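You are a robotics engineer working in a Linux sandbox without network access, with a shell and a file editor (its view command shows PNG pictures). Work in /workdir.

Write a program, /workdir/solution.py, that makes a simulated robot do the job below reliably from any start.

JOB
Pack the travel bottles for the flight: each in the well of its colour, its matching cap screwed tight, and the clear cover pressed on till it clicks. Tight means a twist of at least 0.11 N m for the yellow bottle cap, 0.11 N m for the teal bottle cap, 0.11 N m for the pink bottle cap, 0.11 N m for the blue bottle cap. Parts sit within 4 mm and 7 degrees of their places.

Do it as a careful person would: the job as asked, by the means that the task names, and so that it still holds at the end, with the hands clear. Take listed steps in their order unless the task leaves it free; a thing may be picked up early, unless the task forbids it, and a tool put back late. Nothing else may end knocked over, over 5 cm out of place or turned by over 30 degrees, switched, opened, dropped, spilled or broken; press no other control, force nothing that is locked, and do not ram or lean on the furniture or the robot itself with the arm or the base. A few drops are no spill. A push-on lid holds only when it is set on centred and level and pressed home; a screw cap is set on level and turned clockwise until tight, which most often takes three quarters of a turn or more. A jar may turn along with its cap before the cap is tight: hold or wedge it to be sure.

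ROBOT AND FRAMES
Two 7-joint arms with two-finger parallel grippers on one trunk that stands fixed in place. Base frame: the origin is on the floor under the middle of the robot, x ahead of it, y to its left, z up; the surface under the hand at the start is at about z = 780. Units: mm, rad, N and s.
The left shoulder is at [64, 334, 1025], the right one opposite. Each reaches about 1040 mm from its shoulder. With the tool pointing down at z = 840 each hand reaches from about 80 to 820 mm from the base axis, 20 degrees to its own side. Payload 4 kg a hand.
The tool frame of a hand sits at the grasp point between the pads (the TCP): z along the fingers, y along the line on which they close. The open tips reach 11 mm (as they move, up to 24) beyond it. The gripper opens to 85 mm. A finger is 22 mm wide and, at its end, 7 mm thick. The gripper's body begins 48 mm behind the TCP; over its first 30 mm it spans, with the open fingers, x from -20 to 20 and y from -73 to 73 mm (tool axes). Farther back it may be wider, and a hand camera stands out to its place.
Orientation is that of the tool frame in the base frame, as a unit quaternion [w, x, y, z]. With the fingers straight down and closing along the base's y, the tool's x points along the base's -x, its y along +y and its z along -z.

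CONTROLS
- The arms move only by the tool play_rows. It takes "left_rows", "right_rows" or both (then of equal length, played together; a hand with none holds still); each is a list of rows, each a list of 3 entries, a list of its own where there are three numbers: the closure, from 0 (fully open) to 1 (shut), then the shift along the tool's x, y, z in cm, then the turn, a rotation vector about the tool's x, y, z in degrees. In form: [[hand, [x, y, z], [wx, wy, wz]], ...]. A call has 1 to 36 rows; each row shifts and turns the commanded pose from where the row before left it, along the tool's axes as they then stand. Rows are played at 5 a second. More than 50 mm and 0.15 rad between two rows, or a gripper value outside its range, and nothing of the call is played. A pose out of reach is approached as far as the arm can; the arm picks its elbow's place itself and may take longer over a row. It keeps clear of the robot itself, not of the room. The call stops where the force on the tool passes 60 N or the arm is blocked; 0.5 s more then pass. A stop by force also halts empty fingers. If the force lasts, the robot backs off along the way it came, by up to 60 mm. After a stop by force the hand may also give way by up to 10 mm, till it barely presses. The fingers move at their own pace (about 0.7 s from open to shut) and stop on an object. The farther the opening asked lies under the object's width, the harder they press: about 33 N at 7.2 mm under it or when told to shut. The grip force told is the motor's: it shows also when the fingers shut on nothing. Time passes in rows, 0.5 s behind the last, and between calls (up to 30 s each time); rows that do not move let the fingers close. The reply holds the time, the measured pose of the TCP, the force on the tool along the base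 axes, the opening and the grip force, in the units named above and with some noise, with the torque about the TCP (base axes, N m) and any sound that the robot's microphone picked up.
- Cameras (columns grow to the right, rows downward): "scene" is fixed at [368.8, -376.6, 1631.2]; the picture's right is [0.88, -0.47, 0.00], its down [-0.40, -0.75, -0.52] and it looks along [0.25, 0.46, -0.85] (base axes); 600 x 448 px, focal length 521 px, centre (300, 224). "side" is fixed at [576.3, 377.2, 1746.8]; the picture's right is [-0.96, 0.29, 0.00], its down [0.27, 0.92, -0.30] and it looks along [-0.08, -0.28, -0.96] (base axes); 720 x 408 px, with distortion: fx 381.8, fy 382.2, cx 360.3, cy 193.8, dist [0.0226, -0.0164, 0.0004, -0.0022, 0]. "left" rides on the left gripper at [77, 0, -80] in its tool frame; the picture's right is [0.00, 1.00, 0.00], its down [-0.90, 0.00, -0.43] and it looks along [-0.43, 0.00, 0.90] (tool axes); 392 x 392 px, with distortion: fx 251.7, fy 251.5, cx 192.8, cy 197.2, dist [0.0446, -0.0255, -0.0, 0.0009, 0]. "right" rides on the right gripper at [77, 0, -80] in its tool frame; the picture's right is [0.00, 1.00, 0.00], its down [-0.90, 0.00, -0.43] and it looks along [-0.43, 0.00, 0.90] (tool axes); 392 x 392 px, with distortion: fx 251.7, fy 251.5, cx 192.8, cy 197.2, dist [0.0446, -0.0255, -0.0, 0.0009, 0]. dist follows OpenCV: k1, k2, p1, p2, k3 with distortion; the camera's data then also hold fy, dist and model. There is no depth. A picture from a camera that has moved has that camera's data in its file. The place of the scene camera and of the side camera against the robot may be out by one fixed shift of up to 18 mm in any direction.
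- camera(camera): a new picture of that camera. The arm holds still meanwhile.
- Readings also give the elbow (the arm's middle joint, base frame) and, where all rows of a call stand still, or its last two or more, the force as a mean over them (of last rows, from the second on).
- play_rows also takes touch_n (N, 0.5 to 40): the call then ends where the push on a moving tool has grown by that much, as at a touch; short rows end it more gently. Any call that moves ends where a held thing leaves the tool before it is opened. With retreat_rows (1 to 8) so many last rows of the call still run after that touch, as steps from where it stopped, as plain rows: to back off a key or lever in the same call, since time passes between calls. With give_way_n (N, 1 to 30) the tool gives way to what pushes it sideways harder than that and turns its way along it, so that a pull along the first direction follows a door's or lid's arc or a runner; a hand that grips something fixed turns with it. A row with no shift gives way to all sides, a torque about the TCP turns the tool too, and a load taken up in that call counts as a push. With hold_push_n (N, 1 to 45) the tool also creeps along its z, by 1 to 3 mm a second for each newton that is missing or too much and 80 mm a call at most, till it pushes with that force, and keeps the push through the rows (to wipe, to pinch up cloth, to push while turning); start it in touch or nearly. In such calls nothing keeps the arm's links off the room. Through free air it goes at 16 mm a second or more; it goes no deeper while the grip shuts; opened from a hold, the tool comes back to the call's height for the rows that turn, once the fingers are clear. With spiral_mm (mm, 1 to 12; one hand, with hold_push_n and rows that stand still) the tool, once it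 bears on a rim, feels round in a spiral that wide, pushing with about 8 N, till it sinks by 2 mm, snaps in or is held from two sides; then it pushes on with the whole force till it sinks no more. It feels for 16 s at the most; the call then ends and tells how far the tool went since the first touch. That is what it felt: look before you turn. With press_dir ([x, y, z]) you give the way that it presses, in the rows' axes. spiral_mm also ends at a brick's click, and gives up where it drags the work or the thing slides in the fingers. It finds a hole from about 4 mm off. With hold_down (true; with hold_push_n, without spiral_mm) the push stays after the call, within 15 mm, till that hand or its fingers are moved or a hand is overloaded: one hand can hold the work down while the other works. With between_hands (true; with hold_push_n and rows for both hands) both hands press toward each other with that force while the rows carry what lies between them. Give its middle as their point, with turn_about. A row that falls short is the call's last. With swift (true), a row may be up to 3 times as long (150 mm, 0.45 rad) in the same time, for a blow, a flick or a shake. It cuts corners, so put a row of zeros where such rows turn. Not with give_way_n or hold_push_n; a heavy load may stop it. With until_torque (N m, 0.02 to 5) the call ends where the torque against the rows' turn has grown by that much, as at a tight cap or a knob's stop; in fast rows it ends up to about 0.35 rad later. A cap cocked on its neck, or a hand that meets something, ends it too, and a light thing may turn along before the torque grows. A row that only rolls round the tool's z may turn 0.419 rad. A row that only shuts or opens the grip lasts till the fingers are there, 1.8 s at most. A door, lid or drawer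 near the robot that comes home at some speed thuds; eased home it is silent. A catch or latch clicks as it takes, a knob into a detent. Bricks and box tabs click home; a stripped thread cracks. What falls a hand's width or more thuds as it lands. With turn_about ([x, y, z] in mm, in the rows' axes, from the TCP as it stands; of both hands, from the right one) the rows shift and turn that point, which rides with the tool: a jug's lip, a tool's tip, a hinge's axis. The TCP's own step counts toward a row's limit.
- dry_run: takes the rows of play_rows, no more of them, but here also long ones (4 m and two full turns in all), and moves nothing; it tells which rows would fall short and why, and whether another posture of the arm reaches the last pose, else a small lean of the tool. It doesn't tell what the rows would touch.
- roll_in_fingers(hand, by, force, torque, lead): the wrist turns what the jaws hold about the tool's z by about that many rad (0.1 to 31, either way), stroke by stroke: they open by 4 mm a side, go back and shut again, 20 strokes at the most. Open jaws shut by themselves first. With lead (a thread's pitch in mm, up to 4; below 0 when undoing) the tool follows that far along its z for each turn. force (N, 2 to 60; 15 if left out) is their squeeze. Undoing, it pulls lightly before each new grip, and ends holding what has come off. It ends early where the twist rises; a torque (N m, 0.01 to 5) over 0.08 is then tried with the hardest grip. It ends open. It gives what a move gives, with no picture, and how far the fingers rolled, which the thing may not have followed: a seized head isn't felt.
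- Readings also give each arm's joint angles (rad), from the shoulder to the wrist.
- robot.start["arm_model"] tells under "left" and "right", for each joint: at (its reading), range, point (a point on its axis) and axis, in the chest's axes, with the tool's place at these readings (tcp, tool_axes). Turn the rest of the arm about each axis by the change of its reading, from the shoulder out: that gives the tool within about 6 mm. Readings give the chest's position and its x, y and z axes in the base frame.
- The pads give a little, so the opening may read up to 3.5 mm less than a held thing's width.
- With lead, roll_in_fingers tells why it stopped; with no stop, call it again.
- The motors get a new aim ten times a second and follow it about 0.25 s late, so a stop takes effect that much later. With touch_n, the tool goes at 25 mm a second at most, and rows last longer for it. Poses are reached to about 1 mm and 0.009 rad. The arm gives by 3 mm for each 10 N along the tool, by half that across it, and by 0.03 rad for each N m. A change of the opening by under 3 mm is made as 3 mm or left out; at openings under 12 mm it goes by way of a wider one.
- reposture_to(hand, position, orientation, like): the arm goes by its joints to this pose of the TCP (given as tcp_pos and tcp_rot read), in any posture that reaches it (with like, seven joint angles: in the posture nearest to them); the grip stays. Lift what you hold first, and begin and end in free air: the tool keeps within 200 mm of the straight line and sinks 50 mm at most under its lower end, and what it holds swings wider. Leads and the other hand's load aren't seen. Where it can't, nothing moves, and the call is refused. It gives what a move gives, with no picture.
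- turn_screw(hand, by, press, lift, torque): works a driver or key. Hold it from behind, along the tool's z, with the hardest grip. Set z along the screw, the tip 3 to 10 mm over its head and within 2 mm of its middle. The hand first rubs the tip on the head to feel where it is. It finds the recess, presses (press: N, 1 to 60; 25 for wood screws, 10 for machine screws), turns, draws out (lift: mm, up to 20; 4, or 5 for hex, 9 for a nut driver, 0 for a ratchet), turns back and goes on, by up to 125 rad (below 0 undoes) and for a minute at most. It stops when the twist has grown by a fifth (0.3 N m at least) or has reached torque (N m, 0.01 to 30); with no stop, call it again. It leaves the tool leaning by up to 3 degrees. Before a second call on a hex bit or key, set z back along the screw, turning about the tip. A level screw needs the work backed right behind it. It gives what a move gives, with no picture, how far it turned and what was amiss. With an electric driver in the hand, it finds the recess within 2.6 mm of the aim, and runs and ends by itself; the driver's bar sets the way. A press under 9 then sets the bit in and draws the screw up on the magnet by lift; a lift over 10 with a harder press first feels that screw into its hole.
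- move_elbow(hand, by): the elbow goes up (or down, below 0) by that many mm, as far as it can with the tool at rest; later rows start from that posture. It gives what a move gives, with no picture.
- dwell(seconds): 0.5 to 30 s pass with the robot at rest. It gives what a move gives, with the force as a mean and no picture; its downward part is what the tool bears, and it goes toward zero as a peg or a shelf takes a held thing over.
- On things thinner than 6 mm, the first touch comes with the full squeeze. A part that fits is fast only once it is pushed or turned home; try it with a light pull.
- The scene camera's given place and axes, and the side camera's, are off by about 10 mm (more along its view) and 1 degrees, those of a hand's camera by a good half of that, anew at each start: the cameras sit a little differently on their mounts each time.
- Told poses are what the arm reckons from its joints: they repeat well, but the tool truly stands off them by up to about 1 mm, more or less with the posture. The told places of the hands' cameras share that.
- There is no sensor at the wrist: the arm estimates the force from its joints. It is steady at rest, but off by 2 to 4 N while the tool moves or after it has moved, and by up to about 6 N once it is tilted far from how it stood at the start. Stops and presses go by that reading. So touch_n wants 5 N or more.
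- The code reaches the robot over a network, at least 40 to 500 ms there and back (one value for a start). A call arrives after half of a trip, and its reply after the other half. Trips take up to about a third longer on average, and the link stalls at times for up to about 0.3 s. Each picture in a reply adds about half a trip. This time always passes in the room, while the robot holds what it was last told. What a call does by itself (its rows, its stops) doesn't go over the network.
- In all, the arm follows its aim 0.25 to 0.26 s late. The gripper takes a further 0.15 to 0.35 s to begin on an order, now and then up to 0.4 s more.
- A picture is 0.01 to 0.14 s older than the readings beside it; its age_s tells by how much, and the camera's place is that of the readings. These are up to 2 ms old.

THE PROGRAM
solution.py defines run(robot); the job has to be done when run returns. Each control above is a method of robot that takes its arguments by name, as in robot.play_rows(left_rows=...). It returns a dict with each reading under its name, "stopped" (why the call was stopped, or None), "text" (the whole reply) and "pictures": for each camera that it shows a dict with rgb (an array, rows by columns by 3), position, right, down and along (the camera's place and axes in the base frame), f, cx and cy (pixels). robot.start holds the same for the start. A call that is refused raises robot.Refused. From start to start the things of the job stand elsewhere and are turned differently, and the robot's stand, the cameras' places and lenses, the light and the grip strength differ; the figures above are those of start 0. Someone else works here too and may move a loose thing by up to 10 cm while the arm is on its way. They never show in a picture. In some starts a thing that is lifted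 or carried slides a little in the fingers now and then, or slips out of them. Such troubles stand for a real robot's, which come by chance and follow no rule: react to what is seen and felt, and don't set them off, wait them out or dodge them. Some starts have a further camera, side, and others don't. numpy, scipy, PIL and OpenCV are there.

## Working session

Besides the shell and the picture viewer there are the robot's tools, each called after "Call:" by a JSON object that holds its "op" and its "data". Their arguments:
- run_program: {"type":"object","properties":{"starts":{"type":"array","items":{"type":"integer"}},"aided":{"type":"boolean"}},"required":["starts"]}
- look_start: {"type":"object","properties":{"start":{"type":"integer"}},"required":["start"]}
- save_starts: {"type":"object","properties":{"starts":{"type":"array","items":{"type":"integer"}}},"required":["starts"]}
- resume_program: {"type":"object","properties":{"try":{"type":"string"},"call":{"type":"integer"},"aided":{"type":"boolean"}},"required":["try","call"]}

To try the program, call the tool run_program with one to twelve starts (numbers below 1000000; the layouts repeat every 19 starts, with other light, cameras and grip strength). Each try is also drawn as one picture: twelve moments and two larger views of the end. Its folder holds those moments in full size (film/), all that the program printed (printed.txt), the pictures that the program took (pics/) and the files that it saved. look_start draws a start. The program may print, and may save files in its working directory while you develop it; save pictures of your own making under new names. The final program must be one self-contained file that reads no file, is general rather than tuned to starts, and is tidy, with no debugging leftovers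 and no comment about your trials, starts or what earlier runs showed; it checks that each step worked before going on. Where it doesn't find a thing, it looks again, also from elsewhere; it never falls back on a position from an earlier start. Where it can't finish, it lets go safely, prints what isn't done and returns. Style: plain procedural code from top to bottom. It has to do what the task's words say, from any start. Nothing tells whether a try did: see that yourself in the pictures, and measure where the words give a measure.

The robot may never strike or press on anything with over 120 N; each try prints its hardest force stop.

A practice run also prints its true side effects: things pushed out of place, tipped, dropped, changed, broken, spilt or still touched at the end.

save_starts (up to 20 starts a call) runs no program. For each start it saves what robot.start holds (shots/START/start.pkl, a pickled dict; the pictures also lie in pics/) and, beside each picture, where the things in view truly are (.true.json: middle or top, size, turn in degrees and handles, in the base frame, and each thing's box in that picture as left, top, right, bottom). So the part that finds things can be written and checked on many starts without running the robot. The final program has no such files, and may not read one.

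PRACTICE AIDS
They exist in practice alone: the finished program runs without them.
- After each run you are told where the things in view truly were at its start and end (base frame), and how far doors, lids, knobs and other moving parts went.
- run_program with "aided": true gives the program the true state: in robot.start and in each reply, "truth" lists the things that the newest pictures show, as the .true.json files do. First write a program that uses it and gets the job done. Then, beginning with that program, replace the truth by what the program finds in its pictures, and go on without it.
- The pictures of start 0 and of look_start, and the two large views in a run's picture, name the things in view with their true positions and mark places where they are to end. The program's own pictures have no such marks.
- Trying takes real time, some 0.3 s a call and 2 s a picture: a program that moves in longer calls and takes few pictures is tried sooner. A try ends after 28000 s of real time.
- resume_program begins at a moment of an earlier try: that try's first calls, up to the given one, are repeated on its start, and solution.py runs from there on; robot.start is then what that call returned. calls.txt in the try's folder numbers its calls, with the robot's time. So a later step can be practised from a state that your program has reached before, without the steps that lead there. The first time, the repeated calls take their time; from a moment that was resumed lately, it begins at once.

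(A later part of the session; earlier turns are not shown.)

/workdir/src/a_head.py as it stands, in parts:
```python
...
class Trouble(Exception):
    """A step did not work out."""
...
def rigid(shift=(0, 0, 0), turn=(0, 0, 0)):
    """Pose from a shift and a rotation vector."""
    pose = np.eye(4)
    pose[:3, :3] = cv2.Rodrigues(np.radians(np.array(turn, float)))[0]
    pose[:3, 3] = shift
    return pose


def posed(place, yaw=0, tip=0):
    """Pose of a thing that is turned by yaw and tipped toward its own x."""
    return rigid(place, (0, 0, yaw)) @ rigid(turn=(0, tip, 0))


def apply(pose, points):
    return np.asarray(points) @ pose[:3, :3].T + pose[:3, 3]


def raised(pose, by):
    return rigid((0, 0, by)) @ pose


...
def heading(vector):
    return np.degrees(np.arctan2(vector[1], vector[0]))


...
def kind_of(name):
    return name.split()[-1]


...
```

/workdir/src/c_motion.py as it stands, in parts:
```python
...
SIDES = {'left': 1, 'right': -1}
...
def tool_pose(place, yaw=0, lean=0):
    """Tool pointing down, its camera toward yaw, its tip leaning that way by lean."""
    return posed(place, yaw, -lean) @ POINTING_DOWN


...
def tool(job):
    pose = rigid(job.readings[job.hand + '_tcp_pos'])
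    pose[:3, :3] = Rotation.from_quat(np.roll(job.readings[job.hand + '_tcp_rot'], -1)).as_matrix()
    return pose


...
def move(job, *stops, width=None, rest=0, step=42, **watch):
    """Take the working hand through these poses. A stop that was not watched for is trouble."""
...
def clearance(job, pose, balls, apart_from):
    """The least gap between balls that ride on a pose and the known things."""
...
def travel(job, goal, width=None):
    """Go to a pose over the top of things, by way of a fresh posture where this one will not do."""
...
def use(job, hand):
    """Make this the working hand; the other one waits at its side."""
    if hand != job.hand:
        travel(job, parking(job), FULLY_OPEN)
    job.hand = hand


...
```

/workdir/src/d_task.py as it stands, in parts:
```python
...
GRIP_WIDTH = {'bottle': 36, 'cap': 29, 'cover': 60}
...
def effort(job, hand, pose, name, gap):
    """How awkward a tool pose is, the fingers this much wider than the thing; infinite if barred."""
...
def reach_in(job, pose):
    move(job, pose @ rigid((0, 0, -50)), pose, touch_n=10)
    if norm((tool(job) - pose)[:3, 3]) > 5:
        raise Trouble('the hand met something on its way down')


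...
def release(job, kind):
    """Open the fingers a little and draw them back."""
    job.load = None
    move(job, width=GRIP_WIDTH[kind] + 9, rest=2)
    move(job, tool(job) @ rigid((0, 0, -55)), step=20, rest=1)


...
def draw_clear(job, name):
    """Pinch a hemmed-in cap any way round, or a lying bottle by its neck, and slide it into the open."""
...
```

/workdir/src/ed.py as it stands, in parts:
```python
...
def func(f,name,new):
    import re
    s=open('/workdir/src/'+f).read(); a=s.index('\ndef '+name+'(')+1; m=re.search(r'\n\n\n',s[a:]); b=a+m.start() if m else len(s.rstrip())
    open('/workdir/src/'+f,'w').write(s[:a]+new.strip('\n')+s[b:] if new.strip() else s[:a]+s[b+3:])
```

```bash
cd /workdir && cat src/build.sh src/resume.sh src/z_debug.py src/t_drop.py src/t_flip.py src/t_resume.py dev/lg dev/mp.py dev/tr.py; ls runs | tail -15
```

```text
#!/bin/sh
cd /workdir/src
if [ "$1" = final ]; then cat a_head.py b_vision.py c_motion.py d_task.py > ../solution.py
else cat a_head.py b_vision.py c_motion.py d_task.py z_debug.py "$@" > ../solution.py; fi
python -m py_compile ../solution.py && wc -l ../solution.py
#!/bin/bash
# resume.sh RUN_START CALL [only-one-step]
d=$(printf "/workdir/runs/%03d_start%s" ${1%_*} ${1#*_})
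cat > /workdir/src/t_resume.py <<F
def test(robot):
    job = restore(robot, '$d/state$2.pkl'); job.readings.setdefault('heard', '')
    steps = [(seat_bottle, c + ' bottle') for c in WELLS] + [(close_bottle, c + ' cap') for c in WELLS] + [(press_cover, 'cover')]
    for step, name in [s for s in steps if s[1] not in job.inside][:${3:-9}]: persist(job, step, [name])
    get_clear(job); travel(job, parking(job), FULLY_OPEN)
F
/workdir/src/build.sh t_resume.py


# ================= development wrapper (not part of the final program)
import pickle, time, traceback, functools
np.set_printoptions(precision=1, suppress=True, linewidth=200)
DBG = SimpleNamespace(calls=0, log=None, truth={}, shots=[], job=None, troubles=[], felt=[], depth=0)
def say(*a):
    j = DBG.job
    print(f"{DBG.calls:3d} {j.readings['t'] if j else 0:6.1f}", *a, file=DBG.log, flush=True)
def _short(n): w = n.split(); return w[-1] if w[-1] in ('caddy', 'cover') else w[0] + ' ' + w[-1]
def terr(name, pose):
    t = DBG.truth.get(name); s = f"{pose[:3, 3]} tilt {tilt(pose):.1f} yaw {heading(pose[:3, 0]):.1f}"
    return s + (f" ERR {pose[:3, 3] - t['centre']} T{t['tilt']} y{t['yaw']}" if t else '')
def wrap(fn):
    def deco(w):
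        globals()[fn] = functools.partial(w, globals()[fn]); return w
    return deco
@wrap('order')
def _(f, job, control, **kw):
    DBG.job = job; r = f(job, control, **kw); DBG.calls += 1; h = job.hand
    for t in r.get('truth') or []:
        if 'centre' in t and control == 'camera': DBG.truth[_short(t['name'])] = t
    if control == 'dry_run':
        if 'would fall' in r['text']: say('  DRY', r['text'][-150:])
    elif control != 'camera':
        x = {k: v for k, v in kw.items() if not k.endswith('_rows') and control == 'play_rows'}
        odd = [f'{k}={v}' for k, v in r.items() if 'reach' in k or k == 'heard' or 'short' in k]
        say('   .', h[0], len(kw.get(h + '_rows', [])), x or '', coordinates(job, h, tool(job)), 'w', r[h + '_opening'], 'F', np.array(r[h + '_ft_force']), 'Mz', r[h + '_wrist_torque'][2], 'q', np.array(r[h + '_joint angles']), (r['stopped'] or '')[:24], *odd)
    return r
@wrap('look')
def _(f, job):
    v = f(job)
    DBG.shots.append(dict(call=DBG.calls, view={k: x for k, x in v.items() if k != 'maps'}, cast=job.cast[job.hand], tool=tool(job), load=job.load, grip=job.grip, things=dict(job.things), inside=list(job.inside), truth=dict(DBG.truth), level=job.level, by=[s.name for s in traceback.extract_stack()[-9:-1] if s.name != '_']))
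    say('   picture', len(DBG.shots) - 1); return v
@wrap('best_pose')
def _(f, view, name, c, *a):
    s, p = f(view, name, c, *a)
    if p is not None and s > .3: say('  srv' if any(t.name == 'search_overview' for t in traceback.extract_stack()) else '  see', name, f'{s:.2f}', terr(name, p) if p is not None else '')
    return s, p
@wrap('followed')
def _(f, view, name, pose, *a):
    p = f(view, name, pose, *a); say('  follow', name, f'{likeness(view, name, p)[0]:.2f}', (p - pose)[:3, 3], terr(name, p)); return p
@wrap('measure_grip')
def _(f, job, view):
    g = job.grip; f(job, view); d = job.grip @ inv(g); p = tool(job) @ job.grip
    say('  grip', job.load, 'shift', (job.grip - g)[:3, 3], 'turn', Rotation.from_matrix(d[:3, :3]).as_rotvec(degrees=True), f'{likeness(view, job.load, p)[0]:.2f}', terr(job.load, p))
@wrap('neck_of')
def _(f, job, view, name):
    p = f(job, view, name); say('  neck', (p - home(job, name))[:3, 3], f"{likeness(view, 'mouth', raised(p, -44.5))[0]:.2f}", terr(colour_of(name) + ' bottle', raised(p, -44.5))); return p
@wrap('reposture')
def _(f, job): say('  REPOSTURE', np.array(job.readings[job.hand + '_joint angles'])); f(job)
@wrap('lower')
def _(f, job, goal, *a, **k):
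    c = DBG.calls; f(job, goal, *a, **k); say('  lowered', job.load, (tool(job) @ job.grip - goal)[:3, 3], 'FELT' * (DBG.calls - c > 2))
    if DBG.calls - c > 2: DBG.felt.append(f'{c}{job.load[-6:]}')
@wrap('plan')
def _(f, job, name, start, goals, leans, *a):
    t = time.process_time(); r = f(job, name, start, goals, leans, *a)
    if leans == (45, -45): return r
    say('  plan', name, len(goals), f'{time.process_time() - t:.1f}s', r and (r[0], coordinates(job, r[0], job.things[name] @ r[1]), coordinates(job, r[0], r[2] @ r[3]))); return r
@wrap('calibrate')
def _(f, job, hand): r = f(job, hand); say('  mount', hand, job.mount[hand][:3, 3], Rotation.from_matrix(job.mount[hand][:3, :3]).as_rotvec(degrees=True), terr('caddy', job.things['caddy'])); return r
@wrap('persist')
def _(f, job, step, subject):
    def logged(job, subject):
        say('STEP', subject)
        pickle.dump({k: ([{a: b for a, b in o.items() if a != 'maps'} for o in v] if k == 'overview' else v) for k, v in vars(job).items() if k != 'robot'}, open(f'state{DBG.calls}.pkl', 'wb'))
        return step(job, subject)
    return f(job, logged, subject)
def _init(self, text): Exception.__init__(self, text); self.text = text
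def _note(self, text):
    Exception.__init__(self, text)
    if 'within reach' not in text: say('TROUBLE', text); DBG.troubles.append(f'{DBG.calls}:{text[4:44]}')
    if len(DBG.troubles) >= MAX_TROUBLES: raise KeyboardInterrupt
Trouble.__init__ = _note
MAX_TROUBLES = 7
@wrap('run')
def _(f, robot):
    DBG.log = open('log.txt', 'w')
    try: (globals().get('test') or f)(robot)
    except KeyboardInterrupt: print('aborted')
    except BaseException: say(traceback.format_exc()); print(traceback.format_exc()[-300:])
    pickle.dump(DBG.shots, open('shots.pkl', 'wb'))
    print('inside', len(DBG.job.inside), 'calls', DBG.calls, 'pics', len(DBG.shots), 'cpu', round(time.process_time()), [t for k, t in enumerate(DBG.troubles) if t != 'D' and t[4:] not in [u[4:] for u in DBG.troubles[:k]]], len(DBG.troubles), DBG.felt)
_run = run
def run(robot): _run(robot)
def restore(robot, path):
    job = SimpleNamespace(robot=robot, **pickle.load(open(path, 'rb'))); job.readings.update(robot.start); job.tried = defaultdict(list)
    job.overview = [dict(v, maps=colour_maps(v['rgb'], job.cast[v['hand']])) for v in job.overview]
    DBG.job = job; DBG.calls = int(path.split('state')[-1][:-4]); return job
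MAX_TROUBLES = 22
DBG.dropped = set(); DBG.rng = None
def _drop(job, stops, p):
    if DBG.rng is None: DBG.rng = np.random.default_rng(int(job.robot.start['pictures']['left']['rgb'].sum()))
    if job.load and job.load not in DBG.dropped and DBG.rng.random() < p:
        DBG.dropped.add(job.load)
        rows = rows_through(job, stops())[0][job.hand + '_rows']; n = len(rows)
        k = DBG.rng.integers(1, n + 1); rows = rows[:k + 2]
        for r in rows[k - 1:]: r[0] = max(0, r[0] - 20 / 85)
        order(job, 'play_rows', **{job.hand + '_rows': rows}); move(job, rest=3)
        say('DROP', job.load, k, n, tool(job)[:3, 3]); DBG.troubles.append('D'); raise Trouble('within reach')
@wrap('travel')
def _(f, job, goal, width=None):
    _drop(job, lambda: route(job, goal), .6 if goal[2, 3] > 900 else .2); return f(job, goal, width)
@wrap('lower')
def _(f, job, goal, *a):
    if not a: _drop(job, lambda: route(job, goal @ inv(job.grip))[:-1], .5)
    return f(job, goal, *a)
def test(robot):
    job = SimpleNamespace(robot=robot, readings=dict(robot.start), hand='right', load=None, grip=None, width={'left': 85, 'right': 15}, level=789, things={}, inside=[])
    DBG.job = job
    def go(tag, pose, like):
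        try:
            order(job, 'reposture_to', hand='right', position=pose[:3, 3].tolist(), orientation=np.roll(Rotation.from_matrix(pose[:3, :3]).as_quat(), 1).tolist(), **({'like': like} if like else {}))
            print(tag, 'ok', np.array(job.readings['right_joint angles'])); return not wound_up(job)
        except Trouble as e: print(tag, 'refused')
    L = [0, .3, 0, 1.3, 0, 1.5, 0]
    if go('direct', parking(job), L): return
    try: move(job, parking(job))
    except Trouble as e: print(e)
    print('rows', np.array(job.readings['right_joint angles']))
    if go('parked', parking(job), L): return
    go('lean', parking(job) @ rigid(turn=(0, 70, 0)), [0, .3, 0, 1.8, 0, .1, 0])
    if go('after lean', parking(job), L): return
MAX_TROUBLES = 30
def test(robot):
    job = restore(robot, '/workdir/runs/020_start37/state481.pkl'); job.readings.setdefault('heard', '')
    steps = [(seat_bottle, c + ' bottle') for c in WELLS] + [(close_bottle, c + ' cap') for c in WELLS] + [(press_cover, 'cover')]
    for step, name in [s for s in steps if s[1] not in job.inside][:9]: persist(job, step, name)
    get_clear(job); travel(job, parking(job), FULLY_OPEN)
#!/bin/bash
# lg RUN_START from to [all]
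d=$(printf "/workdir/runs/%03d_start%s" ${1%_*} ${1#*_})
awk -v a=$2 -v b=$3 '$1>=a && $1<=b' $d/log.txt | grep -v -E " srv |picture" | { if [ -z "$4" ]; then grep -v "   \. " ; else cat; fi; } | sed -E 's/^ *([0-9]+) +[0-9.]+ +/\1 /; s/ +/ /g; s/\[ /[/g; s/array//g; s/stopped in row/STOP/; s/ \((left|right).*//' | { if [ "$4" = q ]; then cat; else sed 's/ q \[[^]]*\]//'; fi; } | cut -c1-170
from rp import *
ims=[]
for a in sys.argv[1:]:
    r,c=a.split(':'); raw=c.endswith('r'); s=[s for s in shots(r) if s['call']<=int(c.rstrip('r'))][-1]; v=V(s); im=big(v,1,not raw)
    if not raw:
        for n,p in s['things'].items():
            if n==s['load']: p=s['tool']@s['grip']
            if n not in s['inside'] and (v['from_base']@p)[2,3]>30: over(v,n,p,1,im)
    cv2.putText(im,a,(5,20),0,.6,(255,255,255),2); ims.append(im)
sheet(ims,min(len(ims),4),'/workdir/dev/o.png')
from rp import *
S=shots(sys.argv[1]); last={}
for k,s in enumerate(S):
    for n in sys.argv[2:]:
        t=s['truth'].get(n)
        if t and (t['centre'],t['yaw'],t['tilt'])!=last.get(n): last[n]=(t['centre'],t['yaw'],t['tilt']); print(k,s['call'],s['by'][-1],n,*last[n])
023_start203
023_start204
023_start205
023_start206
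023_start207
023_start208
023_start209
023_start210
023_start211
024_start212
024_start214
024_start216
024_start221
024_start222
025_start212
```

```bash
cd /workdir/src && ./build.sh t_drop.py; ls ../runs/025_start212; cat ../runs/025_start212/printed.txt | head
```

```text
1223 ../solution.py
calls.txt
film
film.png
log.txt
printed.txt
shots.pkl
solution.py
direct refused
rows [ 0.4  0.7  1.6  1.3  2.4 -1.8 -2.2]
parked refused
lean ok [-0.3 -0.   0.5  2.4  1.2 -0.8 -0.7]
after lean refused
inside 0 calls 2 pics 0 cpu 1 ['0:sture_to was refused: it found no way th'] 3 []
```

Call:
{"op": "run_program", "data": {"starts": [212,213,215,217,218,219], "aided": true}}

```text
start 212: the program ran to its end; ended at 1439 s after 744 calls; force stops 0; side effects: none; picture: runs/026_start212/film.png
truly, at the start (base frame, mm): bottle caddy middle [695.0, -110.0, 805.0], turned -90.0 degrees; yellow travel bottle middle [755.0, -410.0, 834.0], turned -90.0 degrees; teal travel bottle middle [645.0, -320.0, 834.0], turned -90.0 degrees; pink travel bottle middle [492.0, -379.0, 798.0], turned -20.0 degrees; blue travel bottle middle [755.0, -320.0, 834.0], turned -90.0 degrees; yellow bottle cap middle [550.0, 141.0, 795.0], turned 179.0 degrees; teal bottle cap middle [625.0, 220.0, 799.0], turned -90.0 degrees; pink bottle cap middle [597.0, 309.0, 799.0], turned 112.0 degrees; blue bottle cap middle [547.0, 211.0, 795.0], turned -89.0 degrees; clear caddy cover middle [795.0, 170.0, 852.0], turned -90.0 degrees; grey felt board middle [725.0, -110.0, 784.0], turned -90.0 degrees
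truly, at the end (base frame, mm): bottle caddy middle [692.0, -110.0, 805.0], turned -91.0 degrees; yellow travel bottle middle [693.0, -26.0, 842.0], turned -95.0 degrees; teal travel bottle middle [692.0, -82.0, 842.0], turned -5.0 degrees; pink travel bottle middle [691.0, -138.0, 842.0], turned 175.0 degrees; blue travel bottle middle [690.0, -194.0, 842.0], turned -5.0 degrees; yellow bottle cap middle [693.0, -26.0, 880.0], turned -57.0 degrees; teal bottle cap middle [692.0, -82.0, 880.0], turned -81.0 degrees; pink bottle cap middle [691.0, -138.0, 880.0], turned -5.0 degrees; blue bottle cap middle [690.0, -194.0, 880.0], turned 107.0 degrees; clear caddy cover middle [692.0, -110.0, 861.0], turned -91.0 degrees; left hasp middle [544.0, -840.0, 873.0], turned to 100.0 degrees (shut 0.0, open 100.0)
truly, parts that move: iron heat dial turns from 0 (shut) to 270 (open) degrees: 0 at the start, 0 to 0 on the way, 0 at the end; left hasp turns from 0 (shut) to 100 (open) degrees: 100 at the start, 100 to 100 on the way, 100 at the end
inside 9 calls 744 pics 121 cpu 111 ['152:pink bottle does not show where it shoul', '400:ped in row 10 (left hand): the held thin', '711:ped in row 16 (left hand): the held thin'] 9 []

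start 213: the program ran to its end; ended at 1199 s after 606 calls; force stops 0; side effects: none; picture: runs/026_start213/film.png
truly, at the start (base frame, mm): bottle caddy middle [605.0, -1.0, 805.0], turned -92.0 degrees; yellow travel bottle middle [653.0, -303.0, 834.0], turned -92.0 degrees; teal travel bottle middle [547.0, -208.0, 834.0], turned -92.0 degrees; pink travel bottle middle [543.0, -298.0, 834.0], turned -92.0 degrees; blue travel bottle middle [657.0, -213.0, 834.0], turned -92.0 degrees; yellow bottle cap middle [583.0, 413.0, 799.0], turned 84.0 degrees; teal bottle cap middle [549.0, 332.0, 799.0], turned -92.0 degrees; pink bottle cap middle [606.0, 260.0, 799.0], turned -92.0 degrees; blue bottle cap middle [531.0, 413.0, 799.0], turned -138.0 degrees; clear caddy cover middle [716.0, 275.0, 852.0], turned -92.0 degrees; grey felt board middle [635.0, -2.0, 784.0], turned -92.0 degrees
truly, at the end (base frame, mm): bottle caddy middle [610.0, 12.0, 805.0], turned -92.0 degrees; yellow travel bottle middle [613.0, 96.0, 842.0], turned -6.0 degrees; teal travel bottle middle [611.0, 40.0, 842.0], turned 84.0 degrees; pink travel bottle middle [609.0, -16.0, 842.0], turned -6.0 degrees; blue travel bottle middle [607.0, -72.0, 842.0], turned 84.0 degrees; yellow bottle cap middle [613.0, 96.0, 880.0], turned -173.0 degrees; teal bottle cap middle [611.0, 40.0, 880.0], turned -86.0 degrees; pink bottle cap middle [609.0, -16.0, 880.0], turned -50.0 degrees; blue bottle cap middle [607.0, -72.0, 880.0], turned -157.0 degrees; clear caddy cover middle [610.0, 12.0, 861.0], turned -92.0 degrees; iron heat dial middle [795.0, -535.0, 865.0], turned to 0.0 degrees (shut 0.0, open 270.0); iron middle [780.0, -535.0, 862.0], turned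 0.0 degrees; silicone iron rest middle [780.0, -535.0, 783.0], turned 0.0 degrees
truly, parts that move: iron heat dial turns from 0 (shut) to 270 (open) degrees: 0 at the start, 0 to 0 on the way, 0 at the end; left hasp turns from 0 (shut) to 100 (open) degrees: 100 at the start, 100 to 100 on the way, 100 at the end
inside 9 calls 606 pics 95 cpu 84 ['107:and can take the yellow bottle as it lie'] 7 ['294ow cap']

start 215: the program ran to its end; ended at 1821 s after 1258 calls; force stops 0; side effects: tb pink cap on the floor; picture: runs/026_start215/film.png
truly, at the start (base frame, mm): bottle caddy middle [695.0, -160.0, 805.0], turned -90.0 degrees; yellow travel bottle middle [755.0, -460.0, 834.0], turned -90.0 degrees; teal travel bottle middle [645.0, -370.0, 834.0], turned -90.0 degrees; pink travel bottle middle [645.0, -460.0, 834.0], turned -90.0 degrees; blue travel bottle middle [755.0, -370.0, 834.0], turned -90.0 degrees; yellow bottle cap middle [548.0, 62.0, 795.0], turned -130.0 degrees; teal bottle cap middle [673.0, 253.0, 799.0], turned -4.0 degrees; pink bottle cap middle [685.0, 100.0, 799.0], turned -90.0 degrees; blue bottle cap middle [615.0, 100.0, 799.0], turned -90.0 degrees; clear caddy cover middle [795.0, 120.0, 852.0], turned -90.0 degrees; grey felt board middle [725.0, -160.0, 784.0], turned -90.0 degrees
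truly, at the end (base frame, mm): bottle caddy middle [690.0, -154.0, 805.0], turned -90.0 degrees; yellow travel bottle middle [690.0, -70.0, 842.0], turned 176.0 degrees; teal travel bottle middle [690.0, -126.0, 842.0], turned 176.0 degrees; pink travel bottle middle [691.0, -181.0, 842.0], turned 0.0 degrees; blue travel bottle middle [690.0, -238.0, 842.0], turned -4.0 degrees; yellow bottle cap middle [690.0, -70.0, 880.0], turned 175.0 degrees; teal bottle cap middle [690.0, -126.0, 880.0], turned 122.0 degrees; pink bottle cap middle [222.0, -274.0, 10.0], turned 90.0 degrees; blue bottle cap middle [690.0, -238.0, 880.0], turned -136.0 degrees; clear caddy cover middle [795.0, 120.0, 852.0], turned -90.0 degrees; denim shorts middle [850.0, 491.0, 783.0], its own corners (two of the hem, then the upper outer ends) [[560.0, 301.0, 782.0], [1140.0, 301.0, 782.0], [1038.0, 669.0, 783.0], [663.0, 669.0, 786.0]], the middle of its top edge [850.0, 669.0, 782.0], 100% lying open
truly, parts that move: iron heat dial turns from 0 (shut) to 270 (open) degrees: 0 at the start, 0 to 0 on the way, 0 at the end; left hasp turns from 0 (shut) to 100 (open) degrees: 100 at the start, 100 to 100 on the way, 100 at the end
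aborted
inside 7 calls 1258 pics 284 cpu 135 ['96:yellow bottle does not show where it sho', '118:yellow bottle found nothing to rest on', '206:teal bottle found nothing to rest on', '623:pink cap is not to be seen', '1020:pink cap is not to be seen'] 22 []

start 217: the program ran to its end; ended at 1470 s after 705 calls; force stops 0; side effects: none; picture: runs/026_start217/film.png
truly, at the start (base frame, mm): bottle caddy middle [645.0, -110.0, 805.0], turned -90.0 degrees; yellow travel bottle middle [705.0, -410.0, 834.0], turned -90.0 degrees; teal travel bottle middle [595.0, -320.0, 834.0], turned -90.0 degrees; pink travel bottle middle [595.0, -410.0, 834.0], turned -90.0 degrees; blue travel bottle middle [705.0, -320.0, 834.0], turned -90.0 degrees; yellow bottle cap middle [575.0, 80.0, 799.0], turned -90.0 degrees; teal bottle cap middle [575.0, 220.0, 799.0], turned -90.0 degrees; pink bottle cap middle [495.0, -134.0, 794.0], turned 8.0 degrees; blue bottle cap middle [525.0, 304.0, 799.0], turned 22.0 degrees; clear caddy cover middle [745.0, 170.0, 852.0], turned -90.0 degrees; grey felt board middle [675.0, -110.0, 784.0], turned -90.0 degrees
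truly, at the end (base frame, mm): bottle caddy middle [644.0, -111.0, 805.0], turned -92.0 degrees; yellow travel bottle middle [647.0, -28.0, 842.0], turned -95.0 degrees; teal travel bottle middle [645.0, -84.0, 842.0], turned -95.0 degrees; pink travel bottle middle [643.0, -139.0, 842.0], turned -4.0 degrees; blue travel bottle middle [641.0, -196.0, 842.0], turned 88.0 degrees; yellow bottle cap middle [647.0, -28.0, 880.0], turned -72.0 degrees; teal bottle cap middle [645.0, -84.0, 880.0], turned -72.0 degrees; pink bottle cap middle [643.0, -139.0, 880.0], turned -68.0 degrees; blue bottle cap middle [641.0, -196.0, 880.0], turned -32.0 degrees; clear caddy cover middle [644.0, -111.0, 861.0], turned 88.0 degrees; iron heat dial middle [795.0, -635.0, 865.0], turned to 0.0 degrees (shut 0.0, open 270.0); left hasp middle [494.0, -840.0, 873.0], turned to 100.0 degrees (shut 0.0, open 100.0); iron middle [780.0, -635.0, 862.0], turned 0.0 degrees; denim shorts middle [800.0, 541.0, 783.0], its own corners (two of the hem, then the upper outer ends) [[510.0, 351.0, 782.0], [1090.0, 351.0, 782.0], [988.0, 719.0, 783.0], [613.0, 719.0, 786.0]], the middle of its top edge [800.0, 719.0, 782.0], 100% lying open
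truly, parts that move: iron heat dial turns from 0 (shut) to 270 (open) degrees: 0 at the start, 0 to 0 on the way, 0 at the end; left hasp turns from 0 (shut) to 100 (open) degrees: 100 at the start, 100 to 100 on the way, 100 at the end
inside 9 calls 705 pics 107 cpu 90 ['132:teal bottle does not go down to its plac'] 9 ['691cover']

start 218: the program ran to its end; ended at 495 s after 332 calls; force stops 0; side effects: none; picture: runs/026_start218/film.png
truly, at the start (base frame, mm): bottle caddy middle [695.0, -60.0, 805.0], turned -90.0 degrees; yellow travel bottle middle [755.0, -360.0, 834.0], turned -90.0 degrees; teal travel bottle middle [645.0, -270.0, 834.0], turned -90.0 degrees; pink travel bottle middle [645.0, -360.0, 834.0], turned -90.0 degrees; blue travel bottle middle [755.0, -270.0, 834.0], turned -90.0 degrees; yellow bottle cap middle [550.0, 199.0, 795.0], turned 150.0 degrees; teal bottle cap middle [625.0, 270.0, 799.0], turned -90.0 degrees; pink bottle cap middle [567.0, 345.0, 799.0], turned -59.0 degrees; blue bottle cap middle [615.0, 200.0, 799.0], turned -90.0 degrees; clear caddy cover middle [795.0, 220.0, 852.0], turned -90.0 degrees; left hasp middle [544.0, -790.0, 873.0], turned to 100.0 degrees (shut 0.0, open 100.0)
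truly, at the end (base frame, mm): bottle caddy middle [695.0, -60.0, 805.0], turned -90.0 degrees; yellow travel bottle middle [733.0, -236.0, 807.0], turned 85.0 degrees; teal travel bottle middle [695.0, -33.0, 842.0], turned 0.0 degrees; pink travel bottle middle [690.0, -270.0, 807.0], turned 131.0 degrees; blue travel bottle middle [695.0, -145.0, 842.0], turned -90.0 degrees; yellow bottle cap middle [550.0, 199.0, 795.0], turned 150.0 degrees; teal bottle cap middle [625.0, 270.0, 799.0], turned -90.0 degrees; pink bottle cap middle [567.0, 345.0, 799.0], turned -59.0 degrees; blue bottle cap middle [615.0, 200.0, 799.0], turned -90.0 degrees; clear caddy cover middle [795.0, 220.0, 852.0], turned -90.0 degrees; grey felt board middle [725.0, -60.0, 784.0], turned -90.0 degrees; iron heat dial middle [845.0, -585.0, 865.0], turned to 0.0 degrees (shut 0.0, open 270.0); iron middle [830.0, -585.0, 862.0], turned 0.0 degrees; silicone iron rest middle [830.0, -585.0, 783.0], turned 0.0 degrees; leaflet middle [1010.0, -60.0, 913.0], turned -90.0 degrees
truly, parts that move: left hasp turns from 0 (shut) to 100 (open) degrees: 100 at the start, 100 to 100 on the way, 100 at the end; iron heat dial turns from 0 (shut) to 270 (open) degrees: 0 at the start, 0 to 0 on the way, 0 at the end
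aborted
inside 2 calls 332 pics 82 cpu 94 ['92:and can take the yellow bottle as it lie', '106:and can take the yellow bottle as it lie', '217:and can take the pink bottle as it lies'] 22 []

start 219: the program ran to its end; ended at 1451 s after 691 calls; force stops 0; side effects: none; picture: runs/026_start219/film.png
truly, at the start (base frame, mm): bottle caddy middle [698.0, -153.0, 805.0], turned -90.0 degrees; yellow travel bottle middle [756.0, -453.0, 834.0], turned -90.0 degrees; teal travel bottle middle [646.0, -362.0, 834.0], turned -90.0 degrees; pink travel bottle middle [646.0, -452.0, 834.0], turned -90.0 degrees; blue travel bottle middle [756.0, -363.0, 834.0], turned -90.0 degrees; yellow bottle cap middle [672.0, 246.0, 799.0], turned 178.0 degrees; teal bottle cap middle [549.0, 75.0, 794.0], turned 103.0 degrees; pink bottle cap middle [551.0, -11.0, 795.0], turned 39.0 degrees; blue bottle cap middle [617.0, 267.0, 799.0], turned -75.0 degrees; clear caddy cover middle [799.0, 127.0, 852.0], turned -90.0 degrees; grey felt board middle [728.0, -153.0, 784.0], turned -90.0 degrees
truly, at the end (base frame, mm): bottle caddy middle [700.0, -155.0, 805.0], turned -92.0 degrees; yellow travel bottle middle [702.0, -71.0, 842.0], turned 84.0 degrees; teal travel bottle middle [701.0, -127.0, 842.0], turned -96.0 degrees; pink travel bottle middle [699.0, -183.0, 842.0], turned -5.0 degrees; blue travel bottle middle [698.0, -239.0, 842.0], turned -5.0 degrees; yellow bottle cap middle [702.0, -71.0, 880.0], turned 84.0 degrees; teal bottle cap middle [701.0, -127.0, 880.0], turned 79.0 degrees; pink bottle cap middle [699.0, -183.0, 880.0], turned -5.0 degrees; blue bottle cap middle [698.0, -239.0, 880.0], turned -167.0 degrees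; clear caddy cover middle [700.0, -155.0, 861.0], turned -92.0 degrees
truly, parts that move: iron heat dial turns from 0 (shut) to 270 (open) degrees: 0 at the start, 0 to 0 on the way, 0 at the end; left hasp turns from 0 (shut) to 100 (open) degrees: 100 at the start, 100 to 100 on the way, 100 at the end
inside 9 calls 691 pics 106 cpu 101 [] 6 []
```

```bash
cd /workdir/dev && ./lg 26_218 60 110 | head -50; python mp.py 26_218:92 26_218:217 26_218:330 26_213:107
```

```text
68 mount right [-5.1 -3.6 -0.1] [0. -0.1 0.3] [695.8 -61.8 804.3] tilt 0.0 yaw -90.0 ERR [0.8 -1.8 -0.7] T0 y-90.0
68 STEP yellow bottle
71 see yellow bottle 0.98 [755.7 -361.7 835.6] tilt 0.2 yaw 89.8 ERR [0.7 -1.7 1.6] T0 y-90.0
71 plan yellow bottle 1 0.0s ('right', ([754. , -361.6, 859.5, -0.2, -9.9, -0.1]), ([694.1, 22.2, 865.1, -0. , -10. , -0. ]))
75 follow yellow bottle 1.00 [0.2 0.1 -0.5] [755.9 -361.6 835.1] tilt 0.1 yaw 89.9 ERR [0.9 -1.6 1.1] T0 y-90.0
80 DROP yellow bottle 6 14 [712.3 -150.5 936.9]
86 see caddy 0.78 [695.7 -62. 804.5] tilt 0.0 yaw -90.0 ERR [0.7 -2. -0.5] T0 y-90.0
86 STEP yellow bottle
89 see yellow bottle 0.63 [722.6 -225.1 827.9] tilt 0.9 yaw 6.1 ERR [-1.4 17.9 -3.1] T45 y-86.0
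92 see yellow bottle 0.64 [724.6 -247.9 812. ] tilt 89.7 yaw -93.6 ERR [0.6 -4.9 -19. ] T45 y-86.0
92 plan yellow bottle 1 0.0s None
92 plan yellow bottle 24 0.0s None
92 plan yellow bottle 16 0.0s None
92 TROUBLE no hand can take the yellow bottle as it lies
96 see caddy 0.77 [695.9 -62. 804.2] tilt 0.0 yaw -90.1 ERR [0.9 -2. -0.8] T0 y-90.0
96 STEP yellow bottle
99 see yellow bottle 0.57 [724.5 -249.1 815.4] tilt 89.7 yaw -97.7 ERR [0.5 -6.1 -15.6] T45 y-86.0
99 plan yellow bottle 1 0.0s None
99 plan yellow bottle 24 0.0s None
99 plan yellow bottle 16 0.0s None
99 TROUBLE no hand can take the yellow bottle as it lies
103 see caddy 0.79 [696.2 -62.1 804.4] tilt 0.0 yaw -90.1 ERR [1.2 -2.1 -0.6] T0 y-90.0
103 STEP yellow bottle
106 see yellow bottle 0.58 [724.7 -247.3 804.8] tilt 90.1 yaw 107.9 ERR [0.7 -4.3 -26.2] T45 y-86.0
106 plan yellow bottle 1 0.0s None
106 plan yellow bottle 24 0.0s None
106 plan yellow bottle 16 0.0s None
106 TROUBLE no hand can take the yellow bottle as it lies
110 see caddy 0.79 [695.8 -61.8 804.4] tilt 0.0 yaw -90.0 ERR [0.8 -1.8 -0.6] T0 y-90.0
110 STEP yellow bottle
```

View /workdir/dev/o.png

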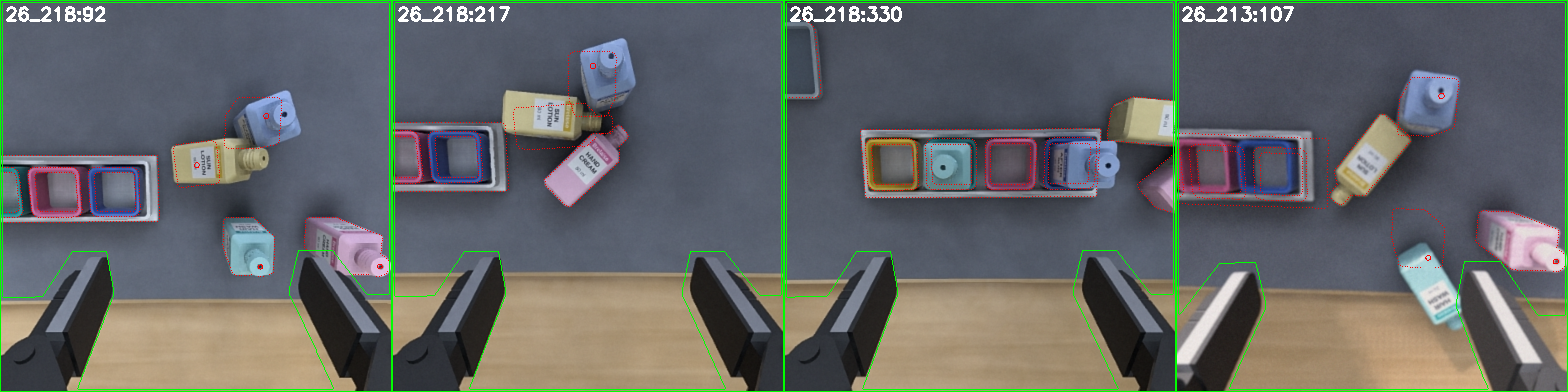

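```bash
cd /workdir/dev && ./lg 26_218 110 340 | grep -E "STEP|TROUBLE|DROP" | cut -c1-70 | tr '\n' ';'; echo; echo; ./lg 26_215 60 660 | grep -E "STEP|TROUBLE|DROP" | cut -c1-90 | tr '\n' ';'; python tr.py 26_215 "pink cap"
```

```text
110 STEP yellow bottle;113 TROUBLE no hand can take the yellow bottle as it lies;117 STEP teal bottle;129 DROP teal bottle 1 8 [655. -192.2 905.8];135 STEP teal bottle;155 STEP teal bottle;173 STEP teal bottle;192 STEP pink bottle;205 DROP pink bottle 7 17 [644.5 -191.9 905.2];211 STEP pink bottle;217 TROUBLE no hand can take the pink bottle as it lies;221 STEP pink bottle;224 TROUBLE no hand can take the pink bottle as it lies;228 STEP pink bottle;231 TROUBLE no hand can take the pink bottle as it lies;235 STEP pink bottle;238 TROUBLE no hand can take the pink bottle as it lies;242 STEP blue bottle;257 DROP blue bottle 2 5 [691.4 -144.2 938. ];263 STEP blue bottle;266 STEP yellow bottle;269 TROUBLE no hand can take the yellow bottle as it lies;273 STEP yellow bottle;276 TROUBLE no hand can take the yellow bottle as it lies;280 STEP yellow bottle;283 TROUBLE no hand can take the yellow bottle as it lies;287 STEP yellow bottle;290 TROUBLE no hand can take the yellow bottle as it lies;294 STEP yellow bottle;297 TROUBLE no hand can take the yellow bottle as it lies;301 STEP pink bottle;304 TROUBLE no hand can take the pink bottle as it lies;308 STEP pink bottle;311 TROUBLE no hand can take the pink bottle as it lies;315 STEP pink bottle;318 TROUBLE no hand can take the pink bottle as it lies;322 STEP pink bottle;325 TROUBLE no hand can take the pink bottle as it lies;329 STEP pink bottle;332 TROUBLE no hand can take the pink bottle as it lies;

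68 STEP yellow bottle;83 DROP yellow bottle 1 3 [693.5 -76.8 908.8];89 STEP yellow bottle;96 TROUBLE the yellow bottle does not show where it should;101 STEP yellow bottle;118 TROUBLE the yellow bottle found nothing to rest on;130 STEP yellow bottle;150 STEP yellow bottle;170 STEP teal bottle;185 DROP teal bottle 6 8 [678.7 -131.1 909. ];191 STEP teal bottle;206 TROUBLE the teal bottle found nothing to rest on;216 STEP teal bottle;233 STEP teal bottle;253 STEP teal bottle;275 STEP pink bottle;288 DROP pink bottle 1 16 [652.4 -419.9 884.4];294 STEP pink bottle;312 STEP blue bottle;325 DROP blue bottle 2 19 [741. -370.9 880.1];335 STEP blue bottle;353 STEP yellow bottle;372 STEP yellow cap;394 STEP yellow cap;446 STEP teal cap;461 DROP teal cap 6 13 [671.4 54.5 932.4];469 STEP teal cap;488 STEP teal cap;506 STEP teal cap;560 STEP pink cap;577 DROP pink cap 8 12 [663.4 -146.9 941.4];582 STEP pink cap;623 TROUBLE the pink cap is not to be seen;629 STEP pink cap;0 7 look_at pink cap [685.0, 100.0, 799.0] -90.0 0
97 582 look_at pink cap [222.0, -274.0, 10.0] 90.0 0
```

```bash
cd /workdir/src && cat ed.py && python - <<'E'
from ed import *
func('d_task.py','draw_clear','''def draw_clear(job, name):
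    """Pinch a hemmed-in cap any way round, or a lying bottle by either end, and slide it into the open."""
    kind, thing = kind_of(name), job.things[name]
    pinches, turns = ([(42, -8), (-33, 14)], 2) if kind == 'bottle' else ([(0, 16)], 24)
    yaws = heading(thing[:3, 2]) + np.arange(turns) * 360 / turns
    options = [(hand, tool_pose(apply(thing, (0, 0, z)), yaw, lean) @ rigid((0, 0, -14)), name, gap)
               for hand, (z, gap), yaw, lean in product(SIDES, pinches, yaws, (0, 20, -20, 40))]
    hand, pose, _, gap = min(options, key=lambda option: effort(job, *option))
    if kind == 'cover' or effort(job, hand, pose, name, gap) == np.inf:
        raise Trouble(f'no hand can take the {name} as it lies')
    job.tried[name].append((hand, pose))
    use(job, hand)
    travel(job, pose @ rigid((0, 0, -65)), GRIP_WIDTH[kind] + gap)
    reach_in(job, pose)
    move(job, width=12, rest=2)
    shifts = [rigid(45 * posed((0, 0, 0), yaw)[:3, 0]) for yaw in range(0, 360, 30)]
    away = max(shifts, key=lambda shift: clearance(job, shift @ thing, np.zeros((1, 4)), name))
    move(job, away @ raised(tool(job), 2), step=10)
    job.things[name] = away @ thing
    release(job, kind)
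''')
E
./build.sh
```

```text
def sub(f,*pairs):
    s=open('/workdir/src/'+f).read()
    for a,b in zip(pairs[::2],pairs[1::2]):
        assert s.count(a)==1,(s.count(a),a); s=s.replace(a,b)
    open('/workdir/src/'+f,'w').write(s)
def func(f,name,new):
    import re
    s=open('/workdir/src/'+f).read(); a=s.index('\ndef '+name+'(')+1; m=re.search(r'\n\n\n',s[a:]); b=a+m.start() if m else len(s.rstrip())
    open('/workdir/src/'+f,'w').write(s[:a]+new.strip('\n')+s[b:] if new.strip() else s[:a]+s[b+3:])
1205 ../solution.py
```

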